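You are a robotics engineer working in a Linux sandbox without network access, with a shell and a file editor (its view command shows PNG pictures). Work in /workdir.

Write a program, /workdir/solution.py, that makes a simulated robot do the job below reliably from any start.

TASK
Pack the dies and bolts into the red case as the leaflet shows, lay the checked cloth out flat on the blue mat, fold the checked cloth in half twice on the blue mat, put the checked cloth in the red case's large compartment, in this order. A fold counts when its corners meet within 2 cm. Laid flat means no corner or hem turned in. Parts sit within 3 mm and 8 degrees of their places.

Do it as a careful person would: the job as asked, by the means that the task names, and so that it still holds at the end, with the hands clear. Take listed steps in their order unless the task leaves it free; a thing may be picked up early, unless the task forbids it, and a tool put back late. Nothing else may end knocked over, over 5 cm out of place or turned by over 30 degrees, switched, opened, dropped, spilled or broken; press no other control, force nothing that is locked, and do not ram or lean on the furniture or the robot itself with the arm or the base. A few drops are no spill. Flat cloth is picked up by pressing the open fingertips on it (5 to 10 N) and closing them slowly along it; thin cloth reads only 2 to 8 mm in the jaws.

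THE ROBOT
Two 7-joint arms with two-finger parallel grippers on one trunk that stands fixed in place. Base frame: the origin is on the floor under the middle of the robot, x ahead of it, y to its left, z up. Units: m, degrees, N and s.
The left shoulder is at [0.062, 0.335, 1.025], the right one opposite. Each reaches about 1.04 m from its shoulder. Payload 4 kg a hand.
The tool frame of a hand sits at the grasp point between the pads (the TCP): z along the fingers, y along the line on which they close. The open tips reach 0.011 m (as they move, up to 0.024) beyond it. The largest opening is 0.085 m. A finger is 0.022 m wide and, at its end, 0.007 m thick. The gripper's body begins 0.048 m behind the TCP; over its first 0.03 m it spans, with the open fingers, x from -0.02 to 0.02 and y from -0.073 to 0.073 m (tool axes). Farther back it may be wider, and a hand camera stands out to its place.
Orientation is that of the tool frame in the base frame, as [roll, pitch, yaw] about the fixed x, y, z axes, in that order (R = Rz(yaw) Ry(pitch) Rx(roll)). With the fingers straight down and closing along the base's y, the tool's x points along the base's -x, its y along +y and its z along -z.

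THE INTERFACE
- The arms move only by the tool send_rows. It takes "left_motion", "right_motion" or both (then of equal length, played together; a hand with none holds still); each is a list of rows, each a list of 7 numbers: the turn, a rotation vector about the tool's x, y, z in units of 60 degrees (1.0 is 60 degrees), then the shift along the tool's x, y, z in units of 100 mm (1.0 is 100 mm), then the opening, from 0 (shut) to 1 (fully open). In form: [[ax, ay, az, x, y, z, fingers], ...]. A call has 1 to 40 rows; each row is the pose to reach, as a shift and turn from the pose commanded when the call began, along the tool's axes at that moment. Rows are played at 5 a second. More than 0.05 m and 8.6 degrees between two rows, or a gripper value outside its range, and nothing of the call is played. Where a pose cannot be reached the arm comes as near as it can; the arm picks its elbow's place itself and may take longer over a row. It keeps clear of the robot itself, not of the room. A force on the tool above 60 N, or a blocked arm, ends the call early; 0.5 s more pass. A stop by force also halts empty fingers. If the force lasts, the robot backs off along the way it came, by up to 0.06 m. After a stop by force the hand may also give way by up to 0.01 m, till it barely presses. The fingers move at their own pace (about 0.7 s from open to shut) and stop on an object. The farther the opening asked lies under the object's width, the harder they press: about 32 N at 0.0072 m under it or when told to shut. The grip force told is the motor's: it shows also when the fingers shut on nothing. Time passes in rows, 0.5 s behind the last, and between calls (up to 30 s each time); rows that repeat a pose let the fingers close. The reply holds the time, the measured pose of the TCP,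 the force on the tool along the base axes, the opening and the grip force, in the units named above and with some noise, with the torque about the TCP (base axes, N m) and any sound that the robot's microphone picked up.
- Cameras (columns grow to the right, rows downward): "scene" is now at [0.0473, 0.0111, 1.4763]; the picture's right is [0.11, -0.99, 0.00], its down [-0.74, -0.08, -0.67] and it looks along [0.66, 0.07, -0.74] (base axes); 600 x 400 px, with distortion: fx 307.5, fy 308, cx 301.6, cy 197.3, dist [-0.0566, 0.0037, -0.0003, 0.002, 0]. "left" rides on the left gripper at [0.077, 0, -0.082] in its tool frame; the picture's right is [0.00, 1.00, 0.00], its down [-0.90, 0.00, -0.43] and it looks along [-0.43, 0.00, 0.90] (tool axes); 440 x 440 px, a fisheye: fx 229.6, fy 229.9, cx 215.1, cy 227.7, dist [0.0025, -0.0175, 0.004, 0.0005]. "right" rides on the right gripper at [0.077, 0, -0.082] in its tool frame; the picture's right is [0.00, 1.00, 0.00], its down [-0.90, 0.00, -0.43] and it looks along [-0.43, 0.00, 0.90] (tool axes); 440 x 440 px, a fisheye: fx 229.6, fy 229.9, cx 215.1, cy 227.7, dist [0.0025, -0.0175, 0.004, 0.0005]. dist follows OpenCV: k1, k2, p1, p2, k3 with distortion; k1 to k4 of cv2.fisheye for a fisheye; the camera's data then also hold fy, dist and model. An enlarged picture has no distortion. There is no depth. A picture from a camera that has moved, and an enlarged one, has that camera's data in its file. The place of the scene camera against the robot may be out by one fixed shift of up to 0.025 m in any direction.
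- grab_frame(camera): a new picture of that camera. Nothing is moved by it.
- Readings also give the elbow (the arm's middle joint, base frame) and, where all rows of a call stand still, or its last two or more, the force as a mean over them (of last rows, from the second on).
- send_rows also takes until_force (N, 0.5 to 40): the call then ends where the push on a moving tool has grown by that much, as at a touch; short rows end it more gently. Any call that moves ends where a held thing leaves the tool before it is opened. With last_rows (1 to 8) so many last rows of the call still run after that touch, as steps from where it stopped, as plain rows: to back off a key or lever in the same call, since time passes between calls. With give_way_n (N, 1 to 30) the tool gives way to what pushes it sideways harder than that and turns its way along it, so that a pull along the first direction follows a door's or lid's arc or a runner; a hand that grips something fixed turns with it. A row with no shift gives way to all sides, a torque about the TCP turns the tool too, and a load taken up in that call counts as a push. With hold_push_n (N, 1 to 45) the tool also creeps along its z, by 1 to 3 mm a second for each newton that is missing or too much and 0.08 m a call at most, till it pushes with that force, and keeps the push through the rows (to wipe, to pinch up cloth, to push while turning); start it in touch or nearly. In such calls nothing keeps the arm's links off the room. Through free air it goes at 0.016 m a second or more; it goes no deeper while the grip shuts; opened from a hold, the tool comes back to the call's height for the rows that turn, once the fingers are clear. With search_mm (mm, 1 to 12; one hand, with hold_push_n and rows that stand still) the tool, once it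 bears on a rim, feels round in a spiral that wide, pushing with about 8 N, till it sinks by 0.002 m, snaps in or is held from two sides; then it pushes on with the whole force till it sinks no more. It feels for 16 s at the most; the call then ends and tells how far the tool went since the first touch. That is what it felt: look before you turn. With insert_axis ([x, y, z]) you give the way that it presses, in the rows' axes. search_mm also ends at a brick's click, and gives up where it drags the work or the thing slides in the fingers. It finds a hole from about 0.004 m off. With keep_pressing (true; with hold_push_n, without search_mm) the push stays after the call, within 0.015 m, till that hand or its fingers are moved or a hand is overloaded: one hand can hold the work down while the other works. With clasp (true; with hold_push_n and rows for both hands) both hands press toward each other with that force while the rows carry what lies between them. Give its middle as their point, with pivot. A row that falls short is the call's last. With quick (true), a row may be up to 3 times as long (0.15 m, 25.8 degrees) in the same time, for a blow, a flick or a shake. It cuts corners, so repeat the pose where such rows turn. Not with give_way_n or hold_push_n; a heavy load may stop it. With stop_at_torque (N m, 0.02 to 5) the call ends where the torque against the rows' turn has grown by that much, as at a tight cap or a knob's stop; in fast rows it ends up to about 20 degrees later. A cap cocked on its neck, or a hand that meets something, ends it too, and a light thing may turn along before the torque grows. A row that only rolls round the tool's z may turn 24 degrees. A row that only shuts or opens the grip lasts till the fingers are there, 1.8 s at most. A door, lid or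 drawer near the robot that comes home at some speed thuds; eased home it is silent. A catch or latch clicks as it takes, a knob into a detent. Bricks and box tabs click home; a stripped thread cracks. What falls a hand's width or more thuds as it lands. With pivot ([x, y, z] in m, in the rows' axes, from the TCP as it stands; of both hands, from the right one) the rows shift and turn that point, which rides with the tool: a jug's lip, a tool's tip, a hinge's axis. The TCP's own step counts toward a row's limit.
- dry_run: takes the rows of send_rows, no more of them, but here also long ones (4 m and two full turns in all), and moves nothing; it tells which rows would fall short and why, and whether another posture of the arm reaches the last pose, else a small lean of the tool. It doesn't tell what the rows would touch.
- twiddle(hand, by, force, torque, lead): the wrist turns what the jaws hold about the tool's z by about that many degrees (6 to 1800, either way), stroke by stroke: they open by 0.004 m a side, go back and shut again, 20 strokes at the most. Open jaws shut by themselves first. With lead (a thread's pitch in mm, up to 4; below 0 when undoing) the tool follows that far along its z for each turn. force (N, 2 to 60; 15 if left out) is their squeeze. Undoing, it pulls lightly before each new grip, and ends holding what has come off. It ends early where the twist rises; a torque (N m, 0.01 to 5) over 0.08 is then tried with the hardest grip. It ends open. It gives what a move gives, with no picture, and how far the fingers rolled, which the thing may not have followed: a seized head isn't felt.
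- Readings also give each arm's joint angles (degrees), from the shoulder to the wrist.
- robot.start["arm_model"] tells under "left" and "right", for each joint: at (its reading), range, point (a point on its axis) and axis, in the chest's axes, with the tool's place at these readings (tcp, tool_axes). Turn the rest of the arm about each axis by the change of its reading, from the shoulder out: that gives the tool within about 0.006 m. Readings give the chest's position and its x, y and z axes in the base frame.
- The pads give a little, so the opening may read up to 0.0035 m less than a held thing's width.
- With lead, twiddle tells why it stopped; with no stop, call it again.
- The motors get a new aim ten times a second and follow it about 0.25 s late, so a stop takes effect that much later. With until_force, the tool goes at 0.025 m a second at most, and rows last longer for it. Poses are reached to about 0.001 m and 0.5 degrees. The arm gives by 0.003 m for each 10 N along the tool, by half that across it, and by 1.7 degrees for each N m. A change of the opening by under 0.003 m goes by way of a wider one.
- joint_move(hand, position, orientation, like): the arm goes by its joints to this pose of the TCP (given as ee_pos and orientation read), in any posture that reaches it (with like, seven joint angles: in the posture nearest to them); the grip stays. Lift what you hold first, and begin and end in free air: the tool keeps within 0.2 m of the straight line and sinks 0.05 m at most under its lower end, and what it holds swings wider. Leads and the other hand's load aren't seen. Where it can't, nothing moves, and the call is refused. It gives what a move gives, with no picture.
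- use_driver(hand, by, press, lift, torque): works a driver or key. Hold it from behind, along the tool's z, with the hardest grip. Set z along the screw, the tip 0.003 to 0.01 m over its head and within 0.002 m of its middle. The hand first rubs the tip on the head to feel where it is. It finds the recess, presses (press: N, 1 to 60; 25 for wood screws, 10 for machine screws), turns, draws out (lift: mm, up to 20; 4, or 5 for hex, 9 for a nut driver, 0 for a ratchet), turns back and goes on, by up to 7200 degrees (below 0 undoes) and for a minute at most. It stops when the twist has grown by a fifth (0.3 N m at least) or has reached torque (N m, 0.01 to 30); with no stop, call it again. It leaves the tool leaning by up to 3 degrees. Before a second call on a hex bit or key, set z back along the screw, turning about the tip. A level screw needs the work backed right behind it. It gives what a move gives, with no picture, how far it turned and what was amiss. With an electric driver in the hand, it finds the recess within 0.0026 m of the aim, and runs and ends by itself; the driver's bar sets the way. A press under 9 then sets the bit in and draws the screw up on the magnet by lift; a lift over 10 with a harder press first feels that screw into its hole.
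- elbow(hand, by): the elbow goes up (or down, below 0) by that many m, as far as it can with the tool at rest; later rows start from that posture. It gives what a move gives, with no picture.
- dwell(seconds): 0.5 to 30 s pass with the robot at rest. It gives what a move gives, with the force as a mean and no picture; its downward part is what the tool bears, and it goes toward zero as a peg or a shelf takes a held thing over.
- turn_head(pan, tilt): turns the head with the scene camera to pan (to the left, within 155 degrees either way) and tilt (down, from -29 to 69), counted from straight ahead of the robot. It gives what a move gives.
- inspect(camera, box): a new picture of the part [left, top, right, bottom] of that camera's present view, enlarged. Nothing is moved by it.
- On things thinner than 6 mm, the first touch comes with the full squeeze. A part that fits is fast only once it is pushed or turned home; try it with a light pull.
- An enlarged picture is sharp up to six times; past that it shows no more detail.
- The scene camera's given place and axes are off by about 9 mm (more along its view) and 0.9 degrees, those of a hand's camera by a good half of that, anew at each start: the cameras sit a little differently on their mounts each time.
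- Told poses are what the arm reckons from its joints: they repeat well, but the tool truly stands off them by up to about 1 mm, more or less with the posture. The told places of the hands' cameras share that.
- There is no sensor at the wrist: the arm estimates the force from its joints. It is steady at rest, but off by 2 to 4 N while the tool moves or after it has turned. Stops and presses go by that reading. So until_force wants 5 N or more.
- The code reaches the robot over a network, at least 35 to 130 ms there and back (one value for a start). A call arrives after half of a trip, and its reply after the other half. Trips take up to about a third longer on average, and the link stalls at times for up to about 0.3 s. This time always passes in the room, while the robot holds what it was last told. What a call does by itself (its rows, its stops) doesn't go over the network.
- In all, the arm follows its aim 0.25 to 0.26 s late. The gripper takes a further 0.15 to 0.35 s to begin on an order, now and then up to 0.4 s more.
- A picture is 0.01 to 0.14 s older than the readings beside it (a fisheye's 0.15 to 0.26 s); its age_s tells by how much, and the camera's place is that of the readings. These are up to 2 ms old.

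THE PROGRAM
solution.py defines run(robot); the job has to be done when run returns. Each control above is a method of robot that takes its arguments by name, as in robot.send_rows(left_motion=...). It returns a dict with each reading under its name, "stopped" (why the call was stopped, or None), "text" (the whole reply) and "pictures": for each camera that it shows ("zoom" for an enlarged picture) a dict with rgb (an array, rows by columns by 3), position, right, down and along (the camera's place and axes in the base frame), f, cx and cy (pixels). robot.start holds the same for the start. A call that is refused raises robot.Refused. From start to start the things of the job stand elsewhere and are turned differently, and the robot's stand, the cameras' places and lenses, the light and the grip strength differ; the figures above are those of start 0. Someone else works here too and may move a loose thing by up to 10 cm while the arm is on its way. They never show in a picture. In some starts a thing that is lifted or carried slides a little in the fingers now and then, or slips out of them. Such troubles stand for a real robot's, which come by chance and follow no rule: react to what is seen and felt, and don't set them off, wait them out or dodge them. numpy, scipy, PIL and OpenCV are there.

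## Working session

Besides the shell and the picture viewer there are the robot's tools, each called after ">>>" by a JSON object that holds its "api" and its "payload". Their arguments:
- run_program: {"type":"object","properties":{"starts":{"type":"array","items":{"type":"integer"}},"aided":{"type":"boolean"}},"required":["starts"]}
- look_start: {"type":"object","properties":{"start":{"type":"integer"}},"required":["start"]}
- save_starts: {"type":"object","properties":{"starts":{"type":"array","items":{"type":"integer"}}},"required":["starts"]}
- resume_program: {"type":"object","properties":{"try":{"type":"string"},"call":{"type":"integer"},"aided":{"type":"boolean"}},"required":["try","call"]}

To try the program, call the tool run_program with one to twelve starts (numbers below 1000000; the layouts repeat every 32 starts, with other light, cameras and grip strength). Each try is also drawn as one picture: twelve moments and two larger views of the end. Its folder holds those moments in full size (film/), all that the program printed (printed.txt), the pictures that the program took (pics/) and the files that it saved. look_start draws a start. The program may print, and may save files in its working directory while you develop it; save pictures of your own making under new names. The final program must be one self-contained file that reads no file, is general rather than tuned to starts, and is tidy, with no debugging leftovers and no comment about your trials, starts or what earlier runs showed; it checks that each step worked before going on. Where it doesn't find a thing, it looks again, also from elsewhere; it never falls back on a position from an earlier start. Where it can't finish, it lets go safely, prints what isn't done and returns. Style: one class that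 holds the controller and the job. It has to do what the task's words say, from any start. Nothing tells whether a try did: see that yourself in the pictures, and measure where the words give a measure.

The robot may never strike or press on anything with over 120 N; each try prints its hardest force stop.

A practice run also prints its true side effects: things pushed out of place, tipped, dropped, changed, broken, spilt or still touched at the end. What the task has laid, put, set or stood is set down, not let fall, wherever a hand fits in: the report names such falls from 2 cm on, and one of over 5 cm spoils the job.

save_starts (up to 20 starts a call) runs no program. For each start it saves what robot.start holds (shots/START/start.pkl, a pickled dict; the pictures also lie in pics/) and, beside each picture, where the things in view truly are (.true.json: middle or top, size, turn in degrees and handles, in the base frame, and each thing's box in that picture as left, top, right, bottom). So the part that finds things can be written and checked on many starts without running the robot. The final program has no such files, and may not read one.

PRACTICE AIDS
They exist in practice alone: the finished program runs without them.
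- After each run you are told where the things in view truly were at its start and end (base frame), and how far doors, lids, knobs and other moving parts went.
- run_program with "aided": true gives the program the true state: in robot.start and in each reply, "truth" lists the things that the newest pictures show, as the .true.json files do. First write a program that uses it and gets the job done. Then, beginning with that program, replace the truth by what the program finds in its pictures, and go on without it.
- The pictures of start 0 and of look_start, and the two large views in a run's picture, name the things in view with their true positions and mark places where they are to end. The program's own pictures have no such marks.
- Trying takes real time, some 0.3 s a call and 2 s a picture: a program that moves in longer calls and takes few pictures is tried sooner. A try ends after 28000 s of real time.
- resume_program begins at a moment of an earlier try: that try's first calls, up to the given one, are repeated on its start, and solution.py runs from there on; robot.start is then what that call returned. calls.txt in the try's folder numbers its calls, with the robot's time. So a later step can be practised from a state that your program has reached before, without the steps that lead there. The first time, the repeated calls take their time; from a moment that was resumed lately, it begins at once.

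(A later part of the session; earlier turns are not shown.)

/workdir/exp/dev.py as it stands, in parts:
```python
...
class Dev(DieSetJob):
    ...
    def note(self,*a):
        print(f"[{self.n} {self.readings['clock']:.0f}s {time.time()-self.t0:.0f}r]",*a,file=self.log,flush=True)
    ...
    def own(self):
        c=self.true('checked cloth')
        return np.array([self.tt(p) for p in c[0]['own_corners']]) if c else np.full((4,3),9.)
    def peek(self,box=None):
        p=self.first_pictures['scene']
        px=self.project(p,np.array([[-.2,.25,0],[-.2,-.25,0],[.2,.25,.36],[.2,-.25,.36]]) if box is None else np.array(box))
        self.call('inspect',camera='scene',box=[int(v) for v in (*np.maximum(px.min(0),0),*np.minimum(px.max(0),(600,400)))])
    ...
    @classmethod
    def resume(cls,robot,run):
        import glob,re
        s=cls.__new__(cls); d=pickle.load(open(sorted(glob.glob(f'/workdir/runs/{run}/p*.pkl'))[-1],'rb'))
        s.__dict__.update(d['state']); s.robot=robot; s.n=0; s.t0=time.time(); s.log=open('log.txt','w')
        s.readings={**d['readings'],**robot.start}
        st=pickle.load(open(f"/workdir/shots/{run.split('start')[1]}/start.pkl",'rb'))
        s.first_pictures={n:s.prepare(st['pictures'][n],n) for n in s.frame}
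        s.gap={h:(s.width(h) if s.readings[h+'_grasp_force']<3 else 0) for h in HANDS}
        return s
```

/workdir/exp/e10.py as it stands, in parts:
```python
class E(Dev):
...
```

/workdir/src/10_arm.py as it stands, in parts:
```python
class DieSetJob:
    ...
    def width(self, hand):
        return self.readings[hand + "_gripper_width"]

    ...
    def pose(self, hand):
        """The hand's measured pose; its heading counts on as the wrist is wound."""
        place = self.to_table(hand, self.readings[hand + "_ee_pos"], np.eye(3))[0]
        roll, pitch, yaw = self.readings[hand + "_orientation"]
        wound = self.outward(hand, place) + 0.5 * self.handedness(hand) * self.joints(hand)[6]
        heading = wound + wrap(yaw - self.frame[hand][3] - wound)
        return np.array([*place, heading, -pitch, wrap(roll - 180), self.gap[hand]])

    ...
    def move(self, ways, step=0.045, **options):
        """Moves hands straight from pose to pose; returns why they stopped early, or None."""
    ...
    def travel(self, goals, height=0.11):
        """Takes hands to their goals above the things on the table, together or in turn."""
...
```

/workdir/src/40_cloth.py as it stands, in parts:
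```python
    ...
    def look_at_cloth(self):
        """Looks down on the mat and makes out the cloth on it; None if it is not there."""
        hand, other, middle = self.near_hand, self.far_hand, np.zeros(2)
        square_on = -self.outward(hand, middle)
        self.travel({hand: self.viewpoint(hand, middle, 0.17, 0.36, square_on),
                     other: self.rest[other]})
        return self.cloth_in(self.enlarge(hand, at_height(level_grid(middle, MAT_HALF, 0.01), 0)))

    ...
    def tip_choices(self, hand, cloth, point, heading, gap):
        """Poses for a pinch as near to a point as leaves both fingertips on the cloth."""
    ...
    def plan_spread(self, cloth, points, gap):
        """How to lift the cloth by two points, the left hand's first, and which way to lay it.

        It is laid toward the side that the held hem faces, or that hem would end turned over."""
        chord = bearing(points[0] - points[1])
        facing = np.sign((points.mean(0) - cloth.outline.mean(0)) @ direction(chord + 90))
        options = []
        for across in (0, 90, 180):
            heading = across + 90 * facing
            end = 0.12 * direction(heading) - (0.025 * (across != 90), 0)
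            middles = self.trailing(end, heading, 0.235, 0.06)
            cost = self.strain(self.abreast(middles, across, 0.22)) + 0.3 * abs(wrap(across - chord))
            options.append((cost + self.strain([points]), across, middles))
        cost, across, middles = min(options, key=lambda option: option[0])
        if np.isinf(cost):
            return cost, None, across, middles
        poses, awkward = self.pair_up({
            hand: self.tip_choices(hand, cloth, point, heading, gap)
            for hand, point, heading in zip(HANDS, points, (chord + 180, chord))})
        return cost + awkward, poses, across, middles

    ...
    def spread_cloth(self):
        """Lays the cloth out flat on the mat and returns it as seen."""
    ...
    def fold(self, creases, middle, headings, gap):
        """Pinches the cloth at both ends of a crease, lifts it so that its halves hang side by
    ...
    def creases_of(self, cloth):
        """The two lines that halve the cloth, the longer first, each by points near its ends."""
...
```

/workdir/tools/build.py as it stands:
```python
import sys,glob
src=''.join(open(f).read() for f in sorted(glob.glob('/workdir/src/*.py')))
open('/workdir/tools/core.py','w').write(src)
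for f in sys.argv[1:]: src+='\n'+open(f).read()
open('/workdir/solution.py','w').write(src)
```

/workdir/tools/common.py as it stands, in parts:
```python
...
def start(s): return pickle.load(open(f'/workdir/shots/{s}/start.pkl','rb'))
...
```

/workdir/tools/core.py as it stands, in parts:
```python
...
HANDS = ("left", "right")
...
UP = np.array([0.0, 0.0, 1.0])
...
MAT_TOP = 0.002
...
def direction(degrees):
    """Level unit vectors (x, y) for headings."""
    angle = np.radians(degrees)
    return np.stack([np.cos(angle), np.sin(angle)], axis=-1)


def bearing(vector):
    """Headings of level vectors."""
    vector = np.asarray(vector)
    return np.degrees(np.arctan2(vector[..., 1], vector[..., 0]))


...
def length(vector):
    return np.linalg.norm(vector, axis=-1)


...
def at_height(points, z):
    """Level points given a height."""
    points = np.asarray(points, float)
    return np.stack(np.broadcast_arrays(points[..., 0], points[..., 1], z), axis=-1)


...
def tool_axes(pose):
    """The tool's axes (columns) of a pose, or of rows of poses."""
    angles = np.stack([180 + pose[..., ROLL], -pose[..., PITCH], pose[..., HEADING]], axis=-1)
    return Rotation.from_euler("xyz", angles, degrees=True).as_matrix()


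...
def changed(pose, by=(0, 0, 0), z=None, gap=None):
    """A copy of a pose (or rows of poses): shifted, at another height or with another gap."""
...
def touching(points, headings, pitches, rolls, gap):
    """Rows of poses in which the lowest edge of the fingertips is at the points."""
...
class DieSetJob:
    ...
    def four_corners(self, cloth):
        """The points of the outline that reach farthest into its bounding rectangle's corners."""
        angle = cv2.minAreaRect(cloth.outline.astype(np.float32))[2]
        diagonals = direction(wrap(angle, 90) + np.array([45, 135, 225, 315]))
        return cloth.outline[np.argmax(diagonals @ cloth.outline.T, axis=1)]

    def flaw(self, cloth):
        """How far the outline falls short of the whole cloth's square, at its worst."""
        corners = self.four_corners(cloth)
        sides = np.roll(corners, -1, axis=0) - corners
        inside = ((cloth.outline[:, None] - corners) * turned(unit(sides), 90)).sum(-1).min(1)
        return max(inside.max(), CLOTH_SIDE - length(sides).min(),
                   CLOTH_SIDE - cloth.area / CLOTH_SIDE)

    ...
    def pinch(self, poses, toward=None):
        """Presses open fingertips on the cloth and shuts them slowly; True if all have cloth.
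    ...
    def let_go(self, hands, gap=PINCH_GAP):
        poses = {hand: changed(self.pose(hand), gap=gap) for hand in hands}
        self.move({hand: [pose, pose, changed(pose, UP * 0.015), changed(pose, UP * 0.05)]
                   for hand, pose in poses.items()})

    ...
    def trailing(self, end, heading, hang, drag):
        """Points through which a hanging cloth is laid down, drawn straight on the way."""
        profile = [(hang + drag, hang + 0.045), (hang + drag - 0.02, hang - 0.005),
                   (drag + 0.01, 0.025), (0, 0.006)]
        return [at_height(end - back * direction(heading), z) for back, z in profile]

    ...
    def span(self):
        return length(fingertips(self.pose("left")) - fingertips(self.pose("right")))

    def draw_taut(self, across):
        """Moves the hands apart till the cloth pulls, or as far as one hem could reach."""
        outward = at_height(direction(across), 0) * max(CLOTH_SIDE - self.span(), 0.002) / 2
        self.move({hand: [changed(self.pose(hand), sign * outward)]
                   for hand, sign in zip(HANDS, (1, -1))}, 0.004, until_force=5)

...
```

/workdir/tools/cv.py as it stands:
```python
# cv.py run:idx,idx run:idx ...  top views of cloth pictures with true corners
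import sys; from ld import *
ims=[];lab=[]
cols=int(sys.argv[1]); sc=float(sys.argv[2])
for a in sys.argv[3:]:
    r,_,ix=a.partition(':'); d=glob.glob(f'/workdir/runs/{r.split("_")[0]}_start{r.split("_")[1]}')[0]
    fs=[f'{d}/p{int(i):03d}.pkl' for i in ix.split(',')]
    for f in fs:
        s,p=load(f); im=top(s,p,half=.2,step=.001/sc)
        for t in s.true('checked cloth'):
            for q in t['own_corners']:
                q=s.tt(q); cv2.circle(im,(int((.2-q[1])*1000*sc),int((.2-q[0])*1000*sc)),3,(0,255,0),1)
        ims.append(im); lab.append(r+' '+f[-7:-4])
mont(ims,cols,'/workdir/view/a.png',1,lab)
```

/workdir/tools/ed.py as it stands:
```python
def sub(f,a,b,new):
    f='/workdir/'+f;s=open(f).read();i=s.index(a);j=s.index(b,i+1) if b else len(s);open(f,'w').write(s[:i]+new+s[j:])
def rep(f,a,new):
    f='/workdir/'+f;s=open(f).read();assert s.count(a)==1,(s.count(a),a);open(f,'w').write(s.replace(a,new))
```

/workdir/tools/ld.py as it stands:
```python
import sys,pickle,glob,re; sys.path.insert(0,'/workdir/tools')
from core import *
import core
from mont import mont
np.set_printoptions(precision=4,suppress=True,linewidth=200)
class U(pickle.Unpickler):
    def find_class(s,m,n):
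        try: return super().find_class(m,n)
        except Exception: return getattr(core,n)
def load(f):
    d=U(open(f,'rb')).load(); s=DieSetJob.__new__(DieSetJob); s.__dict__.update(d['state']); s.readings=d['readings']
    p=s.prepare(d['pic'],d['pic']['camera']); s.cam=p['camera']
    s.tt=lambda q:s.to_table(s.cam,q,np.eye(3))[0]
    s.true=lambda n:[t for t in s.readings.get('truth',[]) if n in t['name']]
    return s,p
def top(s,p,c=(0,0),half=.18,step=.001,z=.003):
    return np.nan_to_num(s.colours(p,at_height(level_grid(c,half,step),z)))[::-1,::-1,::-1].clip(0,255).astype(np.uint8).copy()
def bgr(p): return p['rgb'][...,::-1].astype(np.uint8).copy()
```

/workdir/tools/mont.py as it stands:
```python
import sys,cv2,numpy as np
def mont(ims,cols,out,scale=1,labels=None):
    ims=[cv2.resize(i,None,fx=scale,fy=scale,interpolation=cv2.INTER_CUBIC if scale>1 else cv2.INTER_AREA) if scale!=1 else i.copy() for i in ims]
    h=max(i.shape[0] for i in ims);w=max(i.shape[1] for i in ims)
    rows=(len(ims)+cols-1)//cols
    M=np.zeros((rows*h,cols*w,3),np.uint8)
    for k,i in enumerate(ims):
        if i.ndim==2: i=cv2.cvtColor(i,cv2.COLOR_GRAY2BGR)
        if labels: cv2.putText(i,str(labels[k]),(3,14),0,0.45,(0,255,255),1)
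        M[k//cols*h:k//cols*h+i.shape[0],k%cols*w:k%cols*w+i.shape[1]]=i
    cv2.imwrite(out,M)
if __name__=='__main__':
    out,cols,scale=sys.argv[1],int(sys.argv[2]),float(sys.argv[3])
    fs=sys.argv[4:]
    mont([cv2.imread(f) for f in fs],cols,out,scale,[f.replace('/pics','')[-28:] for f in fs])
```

View /workdir/view/a.png

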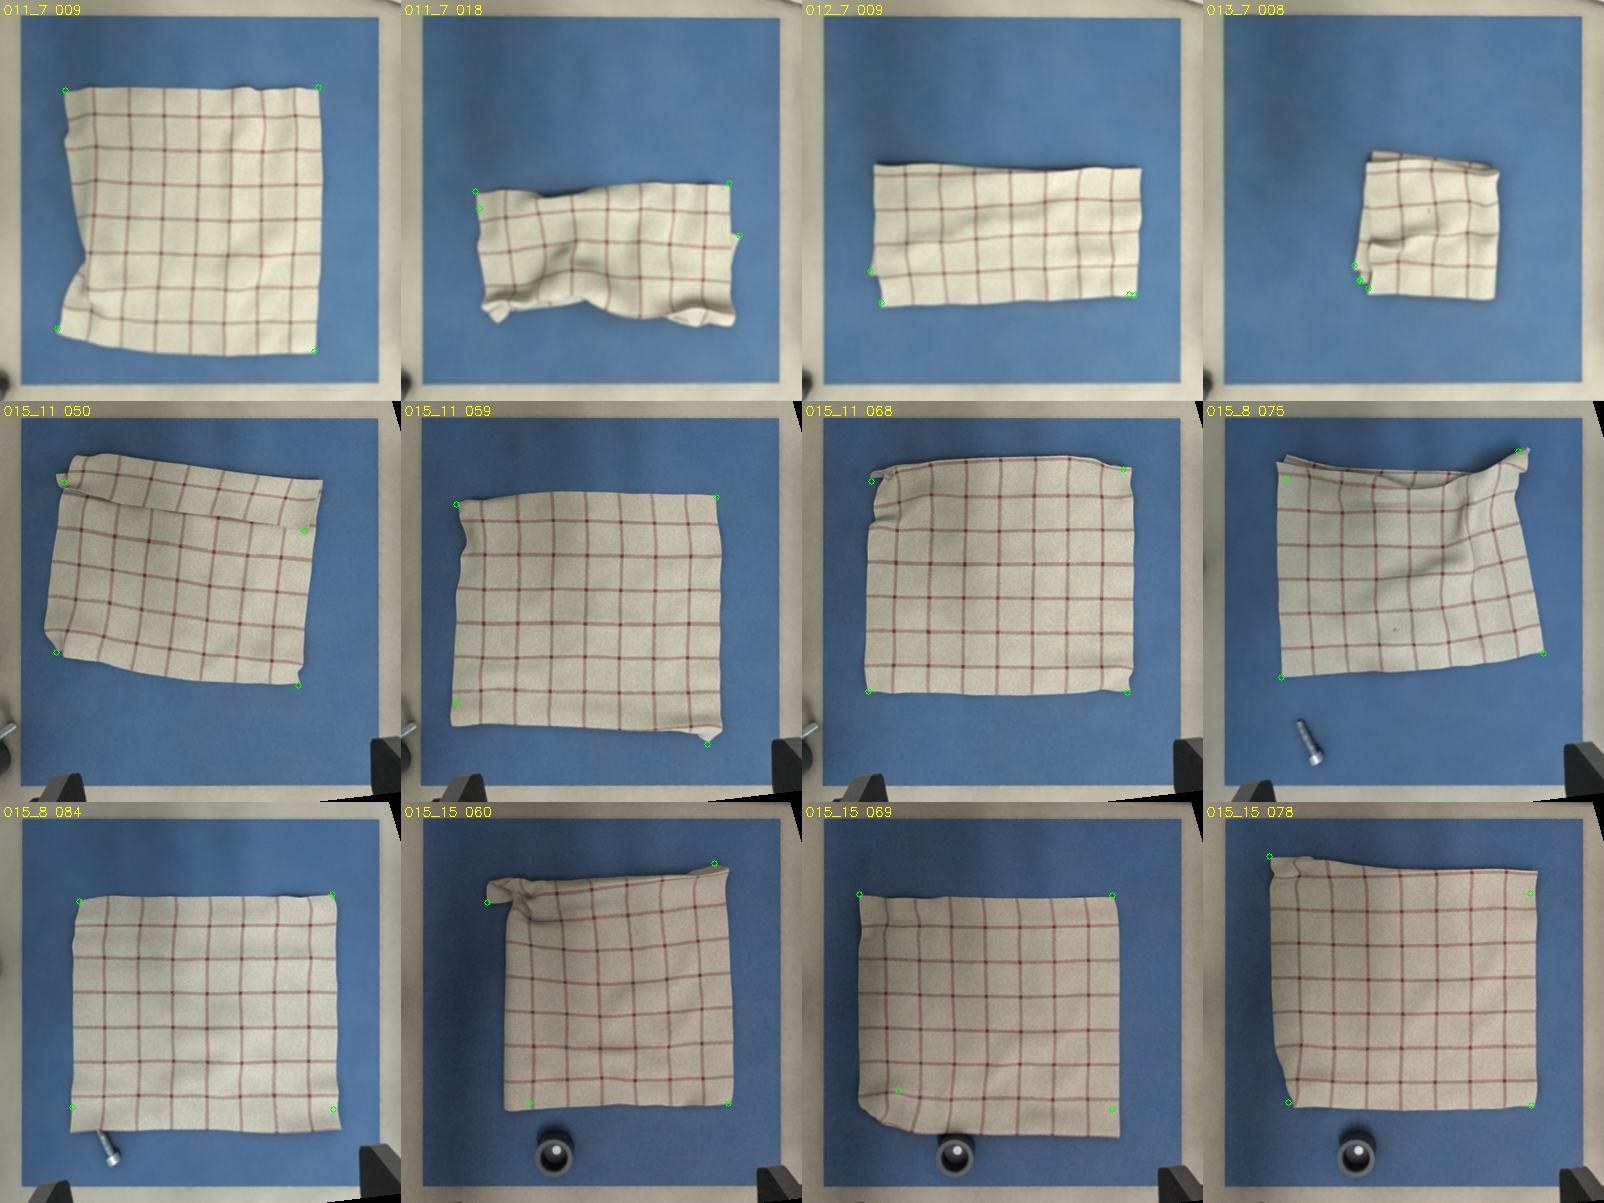

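```bash
cd /workdir && cat > /tmp/e.py <<'E'
import sys; sys.path.insert(0,'tools')
from ed import *
rep('src/40_cloth.py','''            hand: self.tip_choices(hand, cloth, point, heading, gap)
            for hand, point, heading in zip(HANDS, points, (chord + 180, chord))})''','''            hand: self.tip_choices(hand, cloth, point, chord + 90, gap)
            for hand, point in zip(HANDS, points)})''')
rep('exp/dev.py','''    def resume(cls,robot,run):
        import glob,re
''','''    def resume(cls,robot,run):
        import glob,re
        if '_' not in run:
            key=lambda d:abs(np.array(pickle.load(open(sorted(glob.glob(d+'/p*.pkl'))[-1],'rb'))['readings']['head pan, tilt'])-robot.start['head pan, tilt']).sum()
            run=min(glob.glob(f'/workdir/runs/{run}_*'),key=key).split('/')[-1]; print(run)
''')
E
python3 /tmp/e.py
cat > exp/e11.py <<'E'
def run(robot):
    s=E.resume(robot,'015'); s.SPREADS=4
    try:
        try: c=s.spread_cloth()
        except RuntimeError: c=s.look_at_cloth()
        s.fold(s.creases_of(c),np.array([-.06,0]),(0,180),.03); c=s.look_at_cloth()
        s.fold(s.creases_of(c)[1:],np.array([-.06,-.05]),(-90,),.04); c=s.look_at_cloth()
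    except Exception: s.note(traceback.format_exc()); print('EXC')
E
python3 tools/build.py exp/dev.py exp/e10.py exp/e11.py
python3 - <<'E'
import pickle,glob,sys
sys.path.insert(0,'tools')
from ld import *
for d in sorted(glob.glob('runs/015_*')):
    s,p=load(sorted(glob.glob(d+'/p*.pkl'))[-1]); print(d,s.readings['head pan, tilt'],s.readings['chest position'])
E
```

```text
runs/015_start0 [6.1, 48.1] [-0.0, -0.0001, 1.0247]
runs/015_start1 [52.5, 51.8] [0.0, 0.0001, 1.0249]
runs/015_start11 [3.1, 48.0] [0.0, -0.0001, 1.0247]
runs/015_start13 [10.0, 48.8] [0.0, 0.0, 1.0247]
runs/015_start15 [9.0, 48.9] [-0.0002, 0.0002, 1.0248]
runs/015_start17 [6.6, 48.6] [-0.0003, 0.0001, 1.0248]
runs/015_start3 [-32.9, 42.5] [-0.0001, 0.0, 1.0248]
runs/015_start4 [3.5, 47.6] [-0.0001, -0.0001, 1.0248]
runs/015_start6 [4.4, 47.4] [0.0002, 0.0001, 1.0246]
runs/015_start8 [6.4, 47.4] [-0.0001, 0.0001, 1.0248]
```

>>> {"api": "resume_program", "payload": {"try": "015_start11", "call": 58, "aided": true}}

```text
start 11: the program ran to its end; ended at 338 s after 57 calls; force stops 0; side effects: none; picture: runs/016_start11/film.png
truly, at the start (base frame, m): small socket die middle [0.759, 0.432, 0.751], turned 167.0 degrees; small spigot die middle [0.715, 0.318, 0.751], turned -101.0 degrees; medium socket die middle [0.543, 0.463, 0.752], turned 179.0 degrees; medium spigot die middle [0.541, 0.344, 0.752], turned -79.0 degrees; large socket die middle [0.539, 0.271, 0.753], turned -141.0 degrees; large spigot die middle [0.64, 0.285, 0.753], turned 165.0 degrees; die bolt middle [0.626, 0.083, 0.763], turned -18.0 degrees; die bolt middle [0.594, 0.374, 0.761], turned 136.0 degrees; checked cloth middle [0.849, 0.332, 0.757], its own corners [[0.819,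 0.419, 0.747], [0.884, 0.385, 0.744], [0.815, 0.215, 0.743], [0.767, 0.356, 0.741]], 25% lying open; blue mat top [0.697, 0.06, 0.742], turned -90.0 degrees; red case's large compartment top [0.629, -0.245, 0.744], turned -90.0 degrees
truly, at the end (base frame, m): small socket die middle [0.759, 0.432, 0.751], turned 167.0 degrees; small spigot die middle [0.715, 0.318, 0.751], turned -101.0 degrees; medium socket die middle [0.543, 0.463, 0.752], turned 179.0 degrees; medium spigot die middle [0.541, 0.344, 0.752], turned -79.0 degrees; large socket die middle [0.539, 0.271, 0.753], turned -141.0 degrees; large spigot die middle [0.64, 0.285, 0.753], turned 165.0 degrees; die bolt middle [0.572, 0.249, 0.761], turned 1.0 degrees; die bolt middle [0.594, 0.374, 0.761], turned 136.0 degrees; checked cloth middle [0.659, 0.021, 0.753], its own corners [[0.664, 0.094, 0.743], [0.617, 0.034, 0.751], [0.585, 0.078, 0.743], [0.666, 0.103, 0.743]], 27% lying open; blue mat top [0.697, 0.06, 0.742], turned -90.0 degrees; red case's large compartment top [0.629, -0.245, 0.744], turned -90.0 degrees; red die case middle [0.692, -0.245, 0.752], turned -90.0 degrees
015_start11
```

>>> {"api": "resume_program", "payload": {"try": "015_start3", "call": 67, "aided": true}}

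```text
start 3: the program ran to its end; ended at 401 s after 59 calls; force stops 1, the hardest at 60 N; side effects: none; picture: runs/017_start3/film.png
truly, at the start (base frame, m): small socket die middle [0.595, -0.172, 0.751], turned 19.0 degrees; small spigot die middle [0.677, -0.402, 0.753], turned -65.0 degrees; medium socket die middle [0.712, -0.081, 0.752], turned -159.0 degrees; medium spigot die middle [0.572, -0.36, 0.754], turned 55.0 degrees; large socket die middle [0.49, -0.336, 0.755], turned -139.0 degrees; large spigot die middle [0.645, -0.203, 0.753], turned -49.0 degrees; die bolt middle [0.696, -0.169, 0.761], turned 50.0 degrees; die bolt middle [0.654, -0.267, 0.761], turned 162.0 degrees; checked cloth middle [0.81, -0.406, 0.758], its own corners [[0.845, -0.317, 0.749], [0.862, -0.386, 0.743], [0.704, -0.448, 0.743], [0.797, -0.326, 0.741]], 30% lying open; blue mat top [0.535, -0.45, 0.742], turned -135.0 degrees; red case's large compartment top [0.272, -0.618, 0.744], turned -135.0 degrees; red die case middle [0.316, -0.663, 0.752], turned -135.0 degrees
truly, at the end (base frame, m): small socket die middle [0.583, -0.178, 0.751], turned 16.0 degrees; small spigot die middle [0.634, -0.097, 0.751], turned -65.0 degrees; medium socket die middle [0.687, -0.09, 0.752], turned -172.0 degrees; medium spigot die middle [0.611, -0.168, 0.752], turned 28.0 degrees; large socket die middle [0.725, -0.159, 0.753], turned -96.0 degrees; large spigot die middle [0.645, -0.203, 0.753], turned -49.0 degrees; die bolt middle [0.681, -0.182, 0.745], turned -59.0 degrees; die bolt middle [0.642, -0.288, 0.746], turned 147.0 degrees; checked cloth middle [0.484, -0.451, 0.752], its own corners [[0.457, -0.349, 0.743], [0.566, -0.417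, 0.766], [0.54, -0.439, 0.743], [0.448, -0.364, 0.744]], 31% lying open; blue mat top [0.535, -0.45, 0.742], turned -135.0 degrees; red case's large compartment top [0.272, -0.618, 0.744], turned -135.0 degrees; red die case middle [0.316, -0.663, 0.752], turned -135.0 degrees
015_start3
```

```bash
cd /workdir; python3 tools/cs.py 016; python3 tools/cs.py 017
```

```text
016_start11 |#2 0.87 f46 p1.00 w3.2/2.0 s192 |#11 0.93 f28 p1.00 w2.0/3.2 s192 |#20 0.95 f43 p1.00 w2.0/2.0 s191 |#29 0.95 f32 p0.92 w3.6/2.4 s191 |#38 0.94 FOLD w2.0/2.0 |#47 0.49 <23,23> <27,27> FOLD w5.2/6.0 |#57 0.27 <9,9> <54,54> [57 338s 401r
017_start3 |#2 0.87 f34 p1.00 w2.0/2.0 s207 |#11 0.96 f30 p1.00 w1.7/2.0 s203 |#20 0.93 f39 p1.00 w2.0/2.0 s193 |#29 0.91 f47 p0.96 w2.8/5.6 s194 |#38 0.91 FOLD w2.0/2.0 |#50 0.48 <13,14> <33,34> FOLD w2.0/1.7 |#59 0.31 <17,17> <34,41> [59 401s 453r
```

```bash
cd /workdir/tools && python3 cv.py 4 1 016_11:11,20,29,38,47,57 017_3:11,20,29,38,50,59; grep -E "PAIR|FOLD|HANG" ../runs/016_start11/log.txt | cut -c1-250
```

```text
[2 183s 3r] PAIR 1.0 111.43149893748058 90 [array([0.0849, 0.1155]), array([ 0.0899, -0.0889])] [array([ 1.5723, 12.    ]), array([ 1.5723, 18.    ])]
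[11 208s 69r] PAIR 1.0 114.33523539319093 90 [array([-0.1039,  0.1209]), array([-0.1176, -0.09  ])] [array([-3.4899, 12.    ]), array([ -3.4899, -12.    ])]
[20 232s 123r] PAIR 1.0 129.3524869120805 90 [array([0.113 , 0.1086]), array([ 0.1226, -0.0999])] [array([ 2.5429, 18.    ]), array([ 2.5429, 24.    ])]
[29 258s 195r] PAIR 0.9162965274550048 131.69167447519914 90 [array([0.127 , 0.0895]), array([ 0.1219, -0.0946])] [array([-0.2668, 18.    ]), array([-0.2668, 24.    ])]
[38 284s 257r] FOLD 33.778861880019754 -1.0211752967389032 [array([0.0028, 0.1131]), array([ 0.0069, -0.1188])] [array([271.0212,  12.    ]), array([91.0212, 12.    ])] (array([-0.01  ,  0.1145,  0.006 ]), array([-0.01  , -0.1145,  0.006 ]))
[43 299s 289r] HANG [0.002, 0.002] [[0.003, -0.118, 0.049], [0.008, -0.109, 0.067], [0.005, 0.123, 0.05], [0.016, 0.118, 0.058]]
[47 310s 318r] FOLD 75.9547968657968 3.3410428889065145 [array([-0.0111,  0.0026]), array([-0.1217,  0.0091])] [array([356.659,  12.   ]), array([-3.341, 42.   ])] (array([-0.0061, -0.1   ,  0.006 ]), array([-0.1139, -0.1   ,  0.006 ]))
[52 327s 365r] HANG [0.0024, 0.002] [[-0.051, -0.005, 0.009], [-0.093, 0.003, 0.064], [-0.121, 0.017, 0.048], [-0.065, 0.012, 0.012]]
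```

View /workdir/view/a.png

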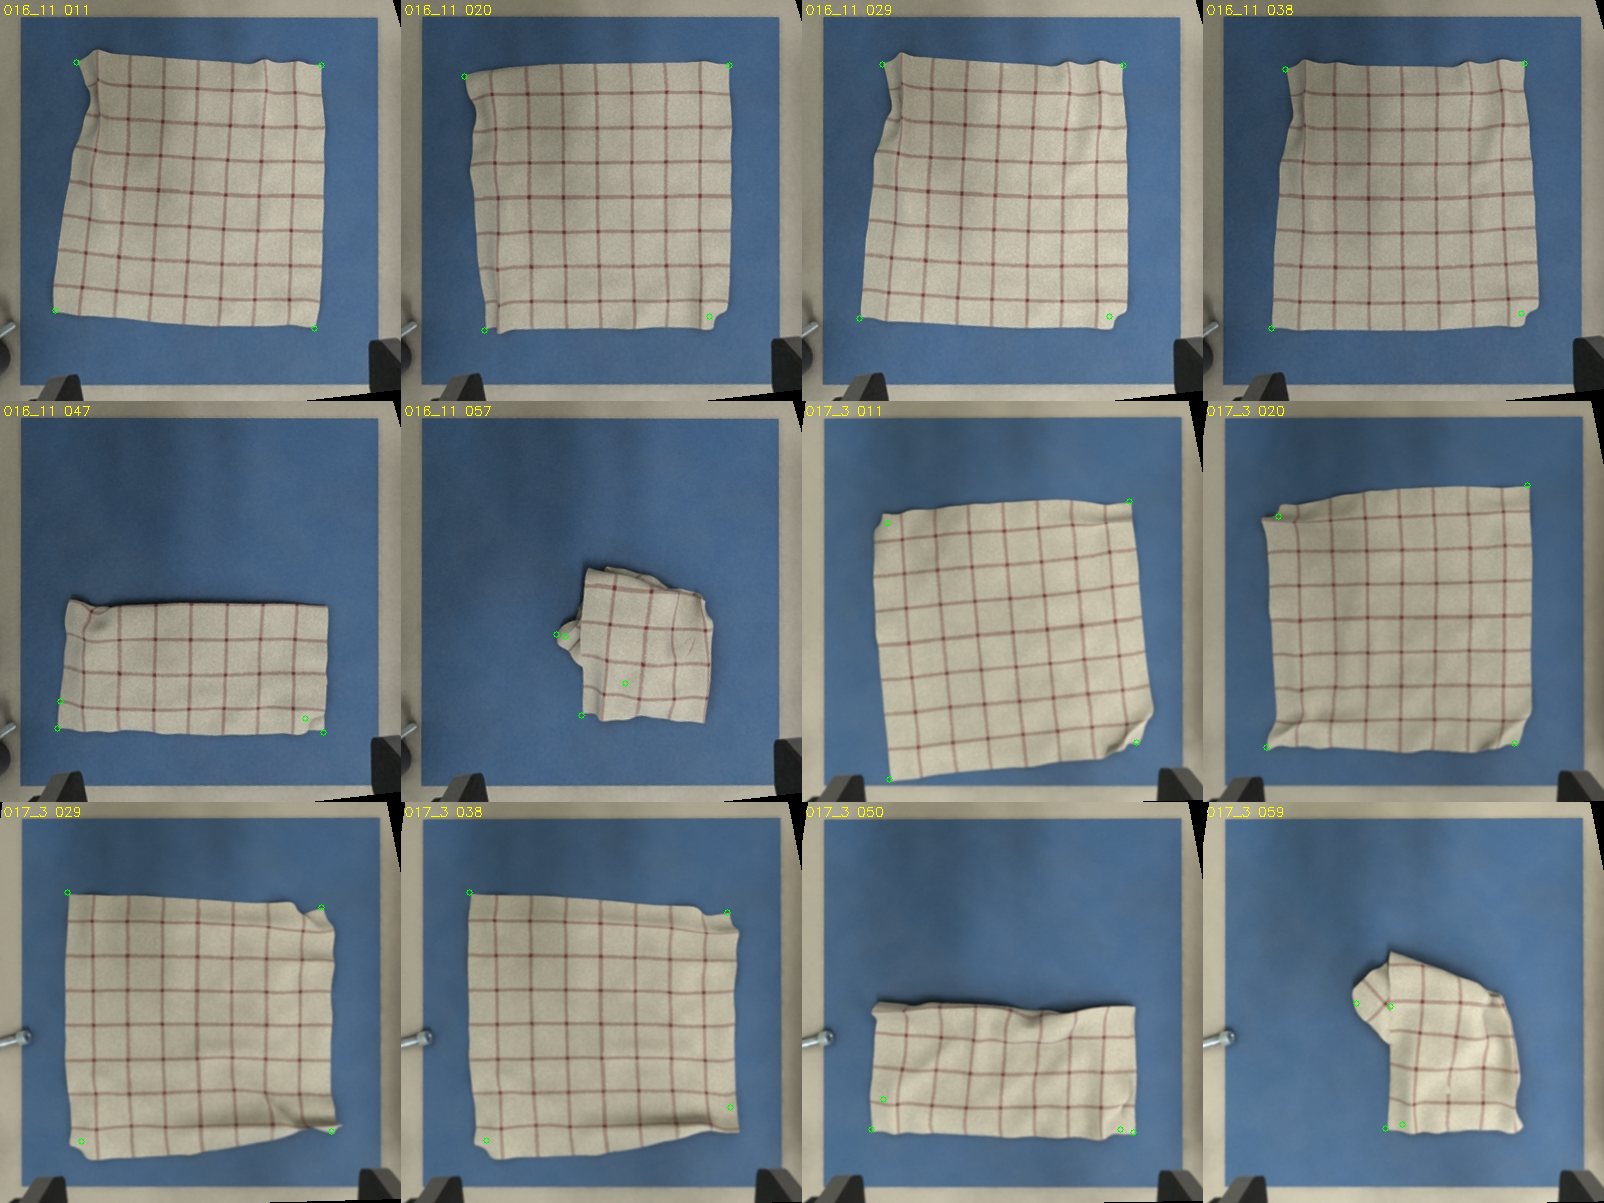

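```bash
cd /workdir && grep -E "PAIR" runs/017_start3/log.txt | cut -c1-250
cat > exp/eb.py <<'E'
class E(Dev):
    SPREADS=8
    def is_corner(self,c,t): return bool(length(self.own()[:,:2]-t.point).min()<.010 and t.angle<125)
    def at(self,p,heading,pitch,roll=0,gap=0.):
        q=touching(np.array(p,float),np.array([heading],float),pitch,roll,gap)[0]; q[Z]+=.007*abs(np.sin(np.radians(roll))); return q
    def mid(self,p,heading,pitch,gap):
        return self.at(at_height(np.array(p[:2])-direction(heading)*.01*np.sign(pitch),MAT_TOP),heading,pitch,0,gap)
    def thru(self,*st,**o): return self.go({h:[q[h] for q in st] for h in st[0]},**o)
    def see(self):
        c=self.look_at_cloth(); self.note('flaw',round(self.flaw(c),4)); return c
    def rub(self,poses,shifts,n=6,step=.008):
        hover={h:changed(p,UP*.005) for h,p in poses.items()}; self.travel(hover,.08)
        self.move({h:[p]*4+[changed(p,at_height(shifts[h],0))] for h,p in hover.items()},step,hold_push_n=n)
        self.move({h:[changed(self.pose(h),UP*.04)] for h in poses})
    def hang(self): self.note('HANG',[self.width(h) for h in HANDS],self.own().round(3).tolist())
    def slip_out(self,hands,gap=.014):
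        P={h:changed(self.pose(h),gap=gap) for h in hands}
        self.move({h:[p,p,changed(p,-tool_axes(p)[:,2]*.05)] for h,p in P.items()},.012)
def run(robot):
    s=E.resume(robot,FROM)
    try: go(s)
    except Exception: s.note(traceback.format_exc()); print('EXC')
E
cat > exp/e12.py <<'E'
FROM='015_start11'
def go(s):
    c=s.see(); K=s.four_corners(c)  # FL NL NR FR
    L,R=K[0]+(-.023,-.027),K[3]+(-.023,.027)
    P={'left':s.mid(L,0,15,.03),'right':s.mid(R,0,20,.03)}
    s.pinch(P,(L+R)/2); sp=s.span()
    two=lambda x,z,sp:{'left':s.at((x,sp/2,z),0,15),'right':s.at((x,-sp/2,z),0,22)}
    s.thru(two(0,.2,sp),two(-.1,.28,sp),step=.035); s.draw_taut(90); sp=s.span()-.006; s.note('SPAN',sp)
    s.thru(*[two(q[0],q[2],sp) for q in s.trailing(np.array([.115,0]),0,.235,.06)],step=.03)
    s.let_go(HANDS); c=s.see(); K=s.four_corners(c)
    s.rub({'left':s.mid(K[1]+(.025,-.03),0,15,0),'right':s.mid(K[2]+(.025,.03),0,15,0)},{'left':(-.03,.003),'right':(-.03,-.003)})
    c=s.see(); K=s.four_corners(c)
    s.rub({'left':s.mid(K[0]+(-.025,-.015),0,15,0),'right':s.mid(K[3]+(-.025,.015),0,22,0)},{'left':(.02,.012),'right':(.02,-.012)})
    c=s.see()
E
python3 tools/build.py exp/dev.py exp/eb.py exp/e12.py
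```

```text
[2 241s 3r] PAIR 1.0 137.27620309279084 180 [array([-0.1316, -0.0859]), array([ 0.0879, -0.1019])] [array([314.5619,  24.    ]), array([89.5619, 12.    ])]
[11 267s 78r] PAIR 1.0 122.95635270477875 180 [array([-0.1539,  0.0976]), array([0.0626, 0.112 ])] [array([-58.1949,  12.    ]), array([-268.1949,  -12.    ])]
[20 294s 145r] PAIR 0.9979996998559344 120.40358953239003 180 [array([-0.1359,  0.1086]), array([-0.1329, -0.0919])] [array([ 1.1492, 12.    ]), array([  1.1492, -12.    ])]
[29 322s 211r] PAIR 0.9623913384047847 159.32528269848692 180 [array([-0.1086, -0.1149]), array([ 0.0669, -0.118 ])] [array([-41.665,  30.   ]), array([-266.665,  -12.   ])]
```

>>> {"api": "resume_program", "payload": {"try": "015_start11", "call": 58, "aided": true}}

```text
start 11: the program ran to its end; ended at 228 s after 21 calls; force stops 0; side effects: none; picture: runs/018_start11/film.png
truly, at the start (base frame, m): small socket die middle [0.759, 0.432, 0.751], turned 167.0 degrees; small spigot die middle [0.715, 0.318, 0.751], turned -101.0 degrees; medium socket die middle [0.543, 0.463, 0.752], turned 179.0 degrees; medium spigot die middle [0.541, 0.344, 0.752], turned -79.0 degrees; large socket die middle [0.539, 0.271, 0.753], turned -141.0 degrees; large spigot die middle [0.64, 0.285, 0.753], turned 165.0 degrees; die bolt middle [0.626, 0.083, 0.763], turned -18.0 degrees; die bolt middle [0.594, 0.374, 0.761], turned 136.0 degrees; checked cloth middle [0.849, 0.332, 0.757], its own corners [[0.819, 0.419, 0.747], [0.884, 0.385, 0.744], [0.815, 0.215, 0.743], [0.767, 0.356, 0.741]], 25% lying open; blue mat top [0.697, 0.06, 0.742], turned -90.0 degrees; red case's large compartment top [0.629, -0.245, 0.744], turned -90.0 degrees
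truly, at the end (base frame, m): small socket die middle [0.759, 0.432, 0.751], turned 167.0 degrees; small spigot die middle [0.715, 0.318, 0.751], turned -101.0 degrees; medium socket die middle [0.543, 0.463, 0.752], turned 179.0 degrees; medium spigot die middle [0.541, 0.344, 0.752], turned -79.0 degrees; large socket die middle [0.539, 0.271, 0.753], turned -141.0 degrees; large spigot die middle [0.64, 0.285, 0.753], turned 165.0 degrees; die bolt middle [0.572, 0.249, 0.761], turned 1.0 degrees; die bolt middle [0.594, 0.374, 0.761], turned 136.0 degrees; checked cloth middle [0.723, 0.065, 0.743], its own corners [[0.849, -0.069, 0.743], [0.589, -0.062, 0.75], [0.598, 0.199, 0.748], [0.856, 0.194, 0.743]], 99% lying open; blue mat top [0.697, 0.06, 0.742], turned -90.0 degrees; red case's large compartment top [0.629, -0.245, 0.744], turned -90.0 degrees; red die case middle [0.692, -0.245, 0.752], turned -90.0 degrees
```

```bash
cd /workdir && cat > tools/cl.sh <<'E'
#!/bin/bash
# cloth summary + montage of newest run
cd /workdir; r=$(ls runs | sort | tail -1); n=${r%%_*}; st=${r##*start}
python3 tools/cs.py $n
ix=$(grep '] CLOTH' runs/$r/log.txt | tail -n +${3:-1} | sed 's/^\[\([0-9]*\) .*/\1/' | paste -sd,)
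cd tools; python3 cv.py ${1:-4} ${2:-1} ${n}_$st:$ix; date
E
chmod +x tools/cl.sh; tools/cl.sh 4 1 2; grep hold_push runs/018*/log.txt | cut -c1-330
```

```text
018_start11 |#2 0.87 f46 w4.0/2.0 s185 |#11 0.94 f35 w0.0/0.0 |#16 0.99 f18 w0.0/0.0 |#21 0.99 f11 [21 228s 98r
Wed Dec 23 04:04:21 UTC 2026
[4 190s 17r]   send_rows {'left_motion': 10, 'right_motion': 10, 'hold_push_n': 8} l[ 0.0717  0.103   0.0306  0.0756 15.4     0.6     0.    ] F[-0.1, 3.6, 8.2] w0.004 g5.2 r[ 0.0755 -0.0753  0.0324 -0.0256 20.5    -0.3     0.    ] F[-1.1, -3.9, 8.8] w0.002 g21.8  
[13 212s 72r]   send_rows {'left_motion': 8, 'right_motion': 8, 'hold_push_n': 6} l[-0.0963  0.1116  0.0304  0.2756 15.8    -0.4     0.    ] F[4.1, -1.1, 9.5] w0.0 g16.6 r[-0.1091 -0.0936  0.0316  0.0744 15.7    -0.2     0.    ] F[3.7, -0.4, 8.2] w0.0 g16.7  
[18 223s 90r]   send_rows {'left_motion': 7, 'right_motion': 7, 'hold_push_n': 6} l[ 0.131   0.1146  0.0301  0.0756 15.1    -0.4     0.    ] F[-3.3, -4.4, 3.0] w0.0 g19.0 r[ 0.1158 -0.1202  0.0323 -0.0256 22.      0.4     0.    ] F[-1.7, 2.2, 2.6] w0.0 g16.5  
```

View /workdir/view/a.png

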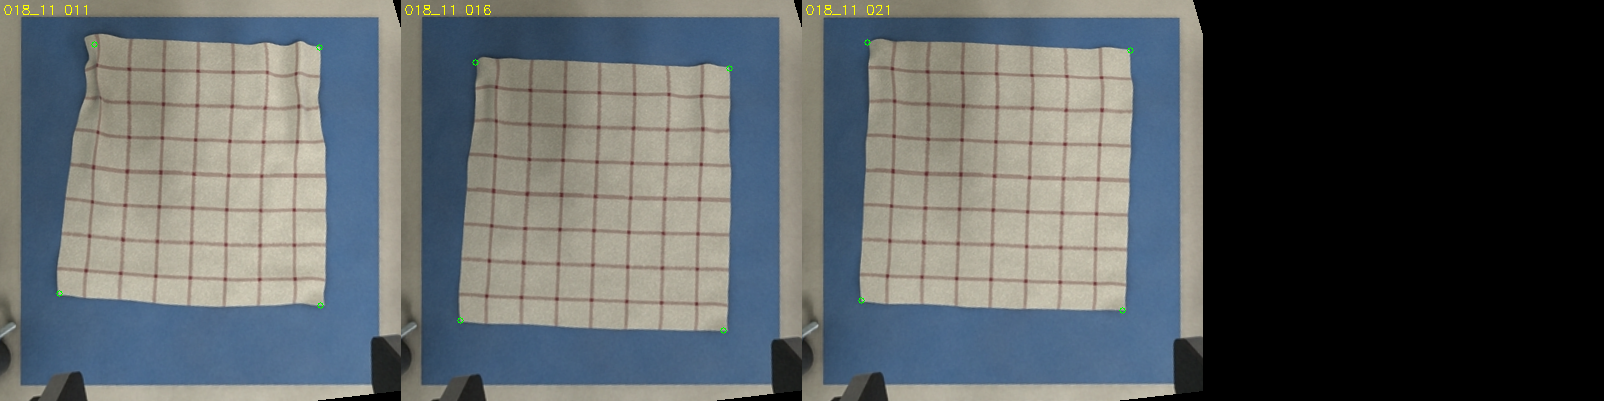

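```bash
cd /workdir && cat > exp/e13.py <<'E'
FROM='018_start11'
def fold1(s,c,gap=.03,roll=35):
    cr=[k for k in s.creases_of(c) if abs(k[0,1]-k[1,1])>.15][0]; L,R=sorted(cr,key=lambda p:-p[1]); b=bearing(L-R)
    P={'left':s.at((*L,MAT_TOP),b-180,12,0,gap),'right':s.at((*R,MAT_TOP),b,12,0,gap)}
    s.pinch(P); sp=s.span()-.002; m=(L+R)/2
    two=lambda x,z,r:{'left':s.at((x,sp/2,z),-90,8,r),'right':s.at((x,-sp/2,z),90,8,-r)}
    s.thru(two(m[0],.16,10),step=.025); s.hang()
    s.thru(*[two(q[0],q[2]+.002,r) for q,r in zip(s.trailing(np.array([-.135,0]),180,.12,.045),(10,15,roll,roll))],step=.025); s.hang()
    s.slip_out(HANDS); return s.see()
def fold2(s,c,gap=.05,share=.5,roll=35):
    K=s.four_corners(c); a,b=(K[1]+K[2])/2,(K[0]+K[3])/2; m=a+share*(b-a); h='right'
    s.travel({'left':s.rest['left']})
    s.pinch({h:s.mid(m,bearing(b-a),12,gap)})
    x=m[0]-.01
    s.thru({h:s.at((x,m[1],.16),0,5)},step=.02); s.hang(); s.peek([[-.15,.15,0],[-.15,-.15,0],[0,.15,.2],[0,-.15,.2]])
    s.thru(*[{h:s.at(q+UP*.003,0,3,r)} for q,r in zip(s.trailing(np.array([x,-.14]),-90,.115,.045),(0,10,roll,roll))],step=.025); s.hang()
    s.slip_out([h],.016); return s.see()
def go(s):
    c=fold1(s,s.see()); fold2(s,c)
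E
python3 tools/build.py exp/dev.py exp/eb.py exp/e13.py; tail -2 runs/018*/calls.txt
```

```text
78 228.3 s send_rows
79 228.4 s inspect
```

>>> {"api": "resume_program", "payload": {"try": "018_start11", "call": 78, "aided": true}}

```text
start 11: the program ran to its end; ended at 277 s after 21 calls; force stops 0; side effects: none; picture: runs/019_start11/film.png
truly, at the start (base frame, m): small socket die middle [0.759, 0.432, 0.751], turned 167.0 degrees; small spigot die middle [0.715, 0.318, 0.751], turned -101.0 degrees; medium socket die middle [0.543, 0.463, 0.752], turned 179.0 degrees; medium spigot die middle [0.541, 0.344, 0.752], turned -79.0 degrees; large socket die middle [0.539, 0.271, 0.753], turned -141.0 degrees; large spigot die middle [0.64, 0.285, 0.753], turned 165.0 degrees; die bolt middle [0.626, 0.083, 0.763], turned -18.0 degrees; die bolt middle [0.594, 0.374, 0.761], turned 136.0 degrees; checked cloth middle [0.849, 0.332, 0.757], its own corners [[0.819, 0.419, 0.747], [0.884, 0.385, 0.744], [0.815, 0.215, 0.743], [0.767, 0.356, 0.741]], 25% lying open; blue mat top [0.697, 0.06, 0.742], turned -90.0 degrees; red case's large compartment top [0.629, -0.245, 0.744], turned -90.0 degrees
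truly, at the end (base frame, m): small socket die middle [0.759, 0.432, 0.751], turned 167.0 degrees; medium socket die middle [0.543, 0.463, 0.752], turned 179.0 degrees; medium spigot die middle [0.541, 0.344, 0.752], turned -79.0 degrees; large socket die middle [0.539, 0.271, 0.753], turned -141.0 degrees; large spigot die middle [0.64, 0.285, 0.753], turned 165.0 degrees; die bolt middle [0.572, 0.249, 0.761], turned 1.0 degrees; die bolt middle [0.594, 0.374, 0.761], turned 136.0 degrees; checked cloth middle [0.595, -0.019, 0.753], its own corners [[0.648, 0.034, 0.743], [0.597, 0.062, 0.748], [0.562, 0.08, 0.743], [0.621, 0.043, 0.742]], 26% lying open; blue mat top [0.697, 0.06, 0.742], turned -90.0 degrees; red case's large compartment top [0.629, -0.245, 0.744], turned -90.0 degrees; red die case middle [0.692, -0.245, 0.752], turned -90.0 degrees
```

```bash
cd /workdir; tools/cl.sh 4 1.3 2; grep -E "HANG|CLOTH" runs/019*/log.txt | cut -c1-200; cd tools; python3 -c "
from ld import *
a=cv2.imread('/workdir/view/a.png')[:,:1044]
ims=[bgr(p) for s,p in map(load,sorted(glob.glob('/workdir/runs/019*/p*.pkl'))) if s.cam=='scene']
b=cv2.resize(ims[0],None,fx=a.shape[0]/ims[0].shape[0],fy=a.shape[0]/ims[0].shape[0]); cv2.imwrite('/workdir/view/a.png',np.hstack([a,b]))"
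```

```text
019_start11 |#2 0.99 f10 w2.0/2.0 |#11 0.49 f151 w2.0 |#21 0.26 f239 [21 277s 124r
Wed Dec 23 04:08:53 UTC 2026
[2 230s 2r] CLOTH 0.069 [[0.149, -0.129, 0.005], [-0.111, -0.121, 0.012], [-0.101, 0.14, 0.01], [0.157, 0.134, 0.005]] (0.99, 0.751)
[6 240s 28r] HANG [0.002, 0.002] [[0.029, -0.129, 0.041], [0.026, -0.131, 0.044], [0.021, 0.132, 0.042], [0.02, 0.13, 0.05]]
[8 246s 48r] HANG [0.002, 0.002] [[-0.016, -0.131, 0.007], [-0.017, -0.131, 0.005], [-0.055, 0.126, 0.02], [-0.038, 0.128, 0.005]]
[11 253s 58r] CLOTH 0.0349 [[-0.016, -0.13, 0.008], [-0.017, -0.131, 0.005], [-0.054, 0.125, 0.02], [-0.036, 0.128, 0.005]] (0.49, 0.766)
[16 268s 95r] HANG [0.0852, 0.002] [[-0.058, -0.009, 0.041], [-0.098, -0.019, 0.019], [-0.125, 0.01, 0.005], [-0.08, -0.01, 0.039]]
[18 272s 115r] HANG [0.0852, 0.002] [[-0.052, -0.025, 0.007], [-0.102, 0.003, 0.01], [-0.137, 0.022, 0.005], [-0.078, -0.016, 0.004]]
[21 277s 124r] CLOTH 0.0184 [[-0.052, -0.025, 0.005], [-0.102, 0.003, 0.01], [-0.137, 0.022, 0.005], [-0.078, -0.016, 0.004]] (0.26, 0.784)
```

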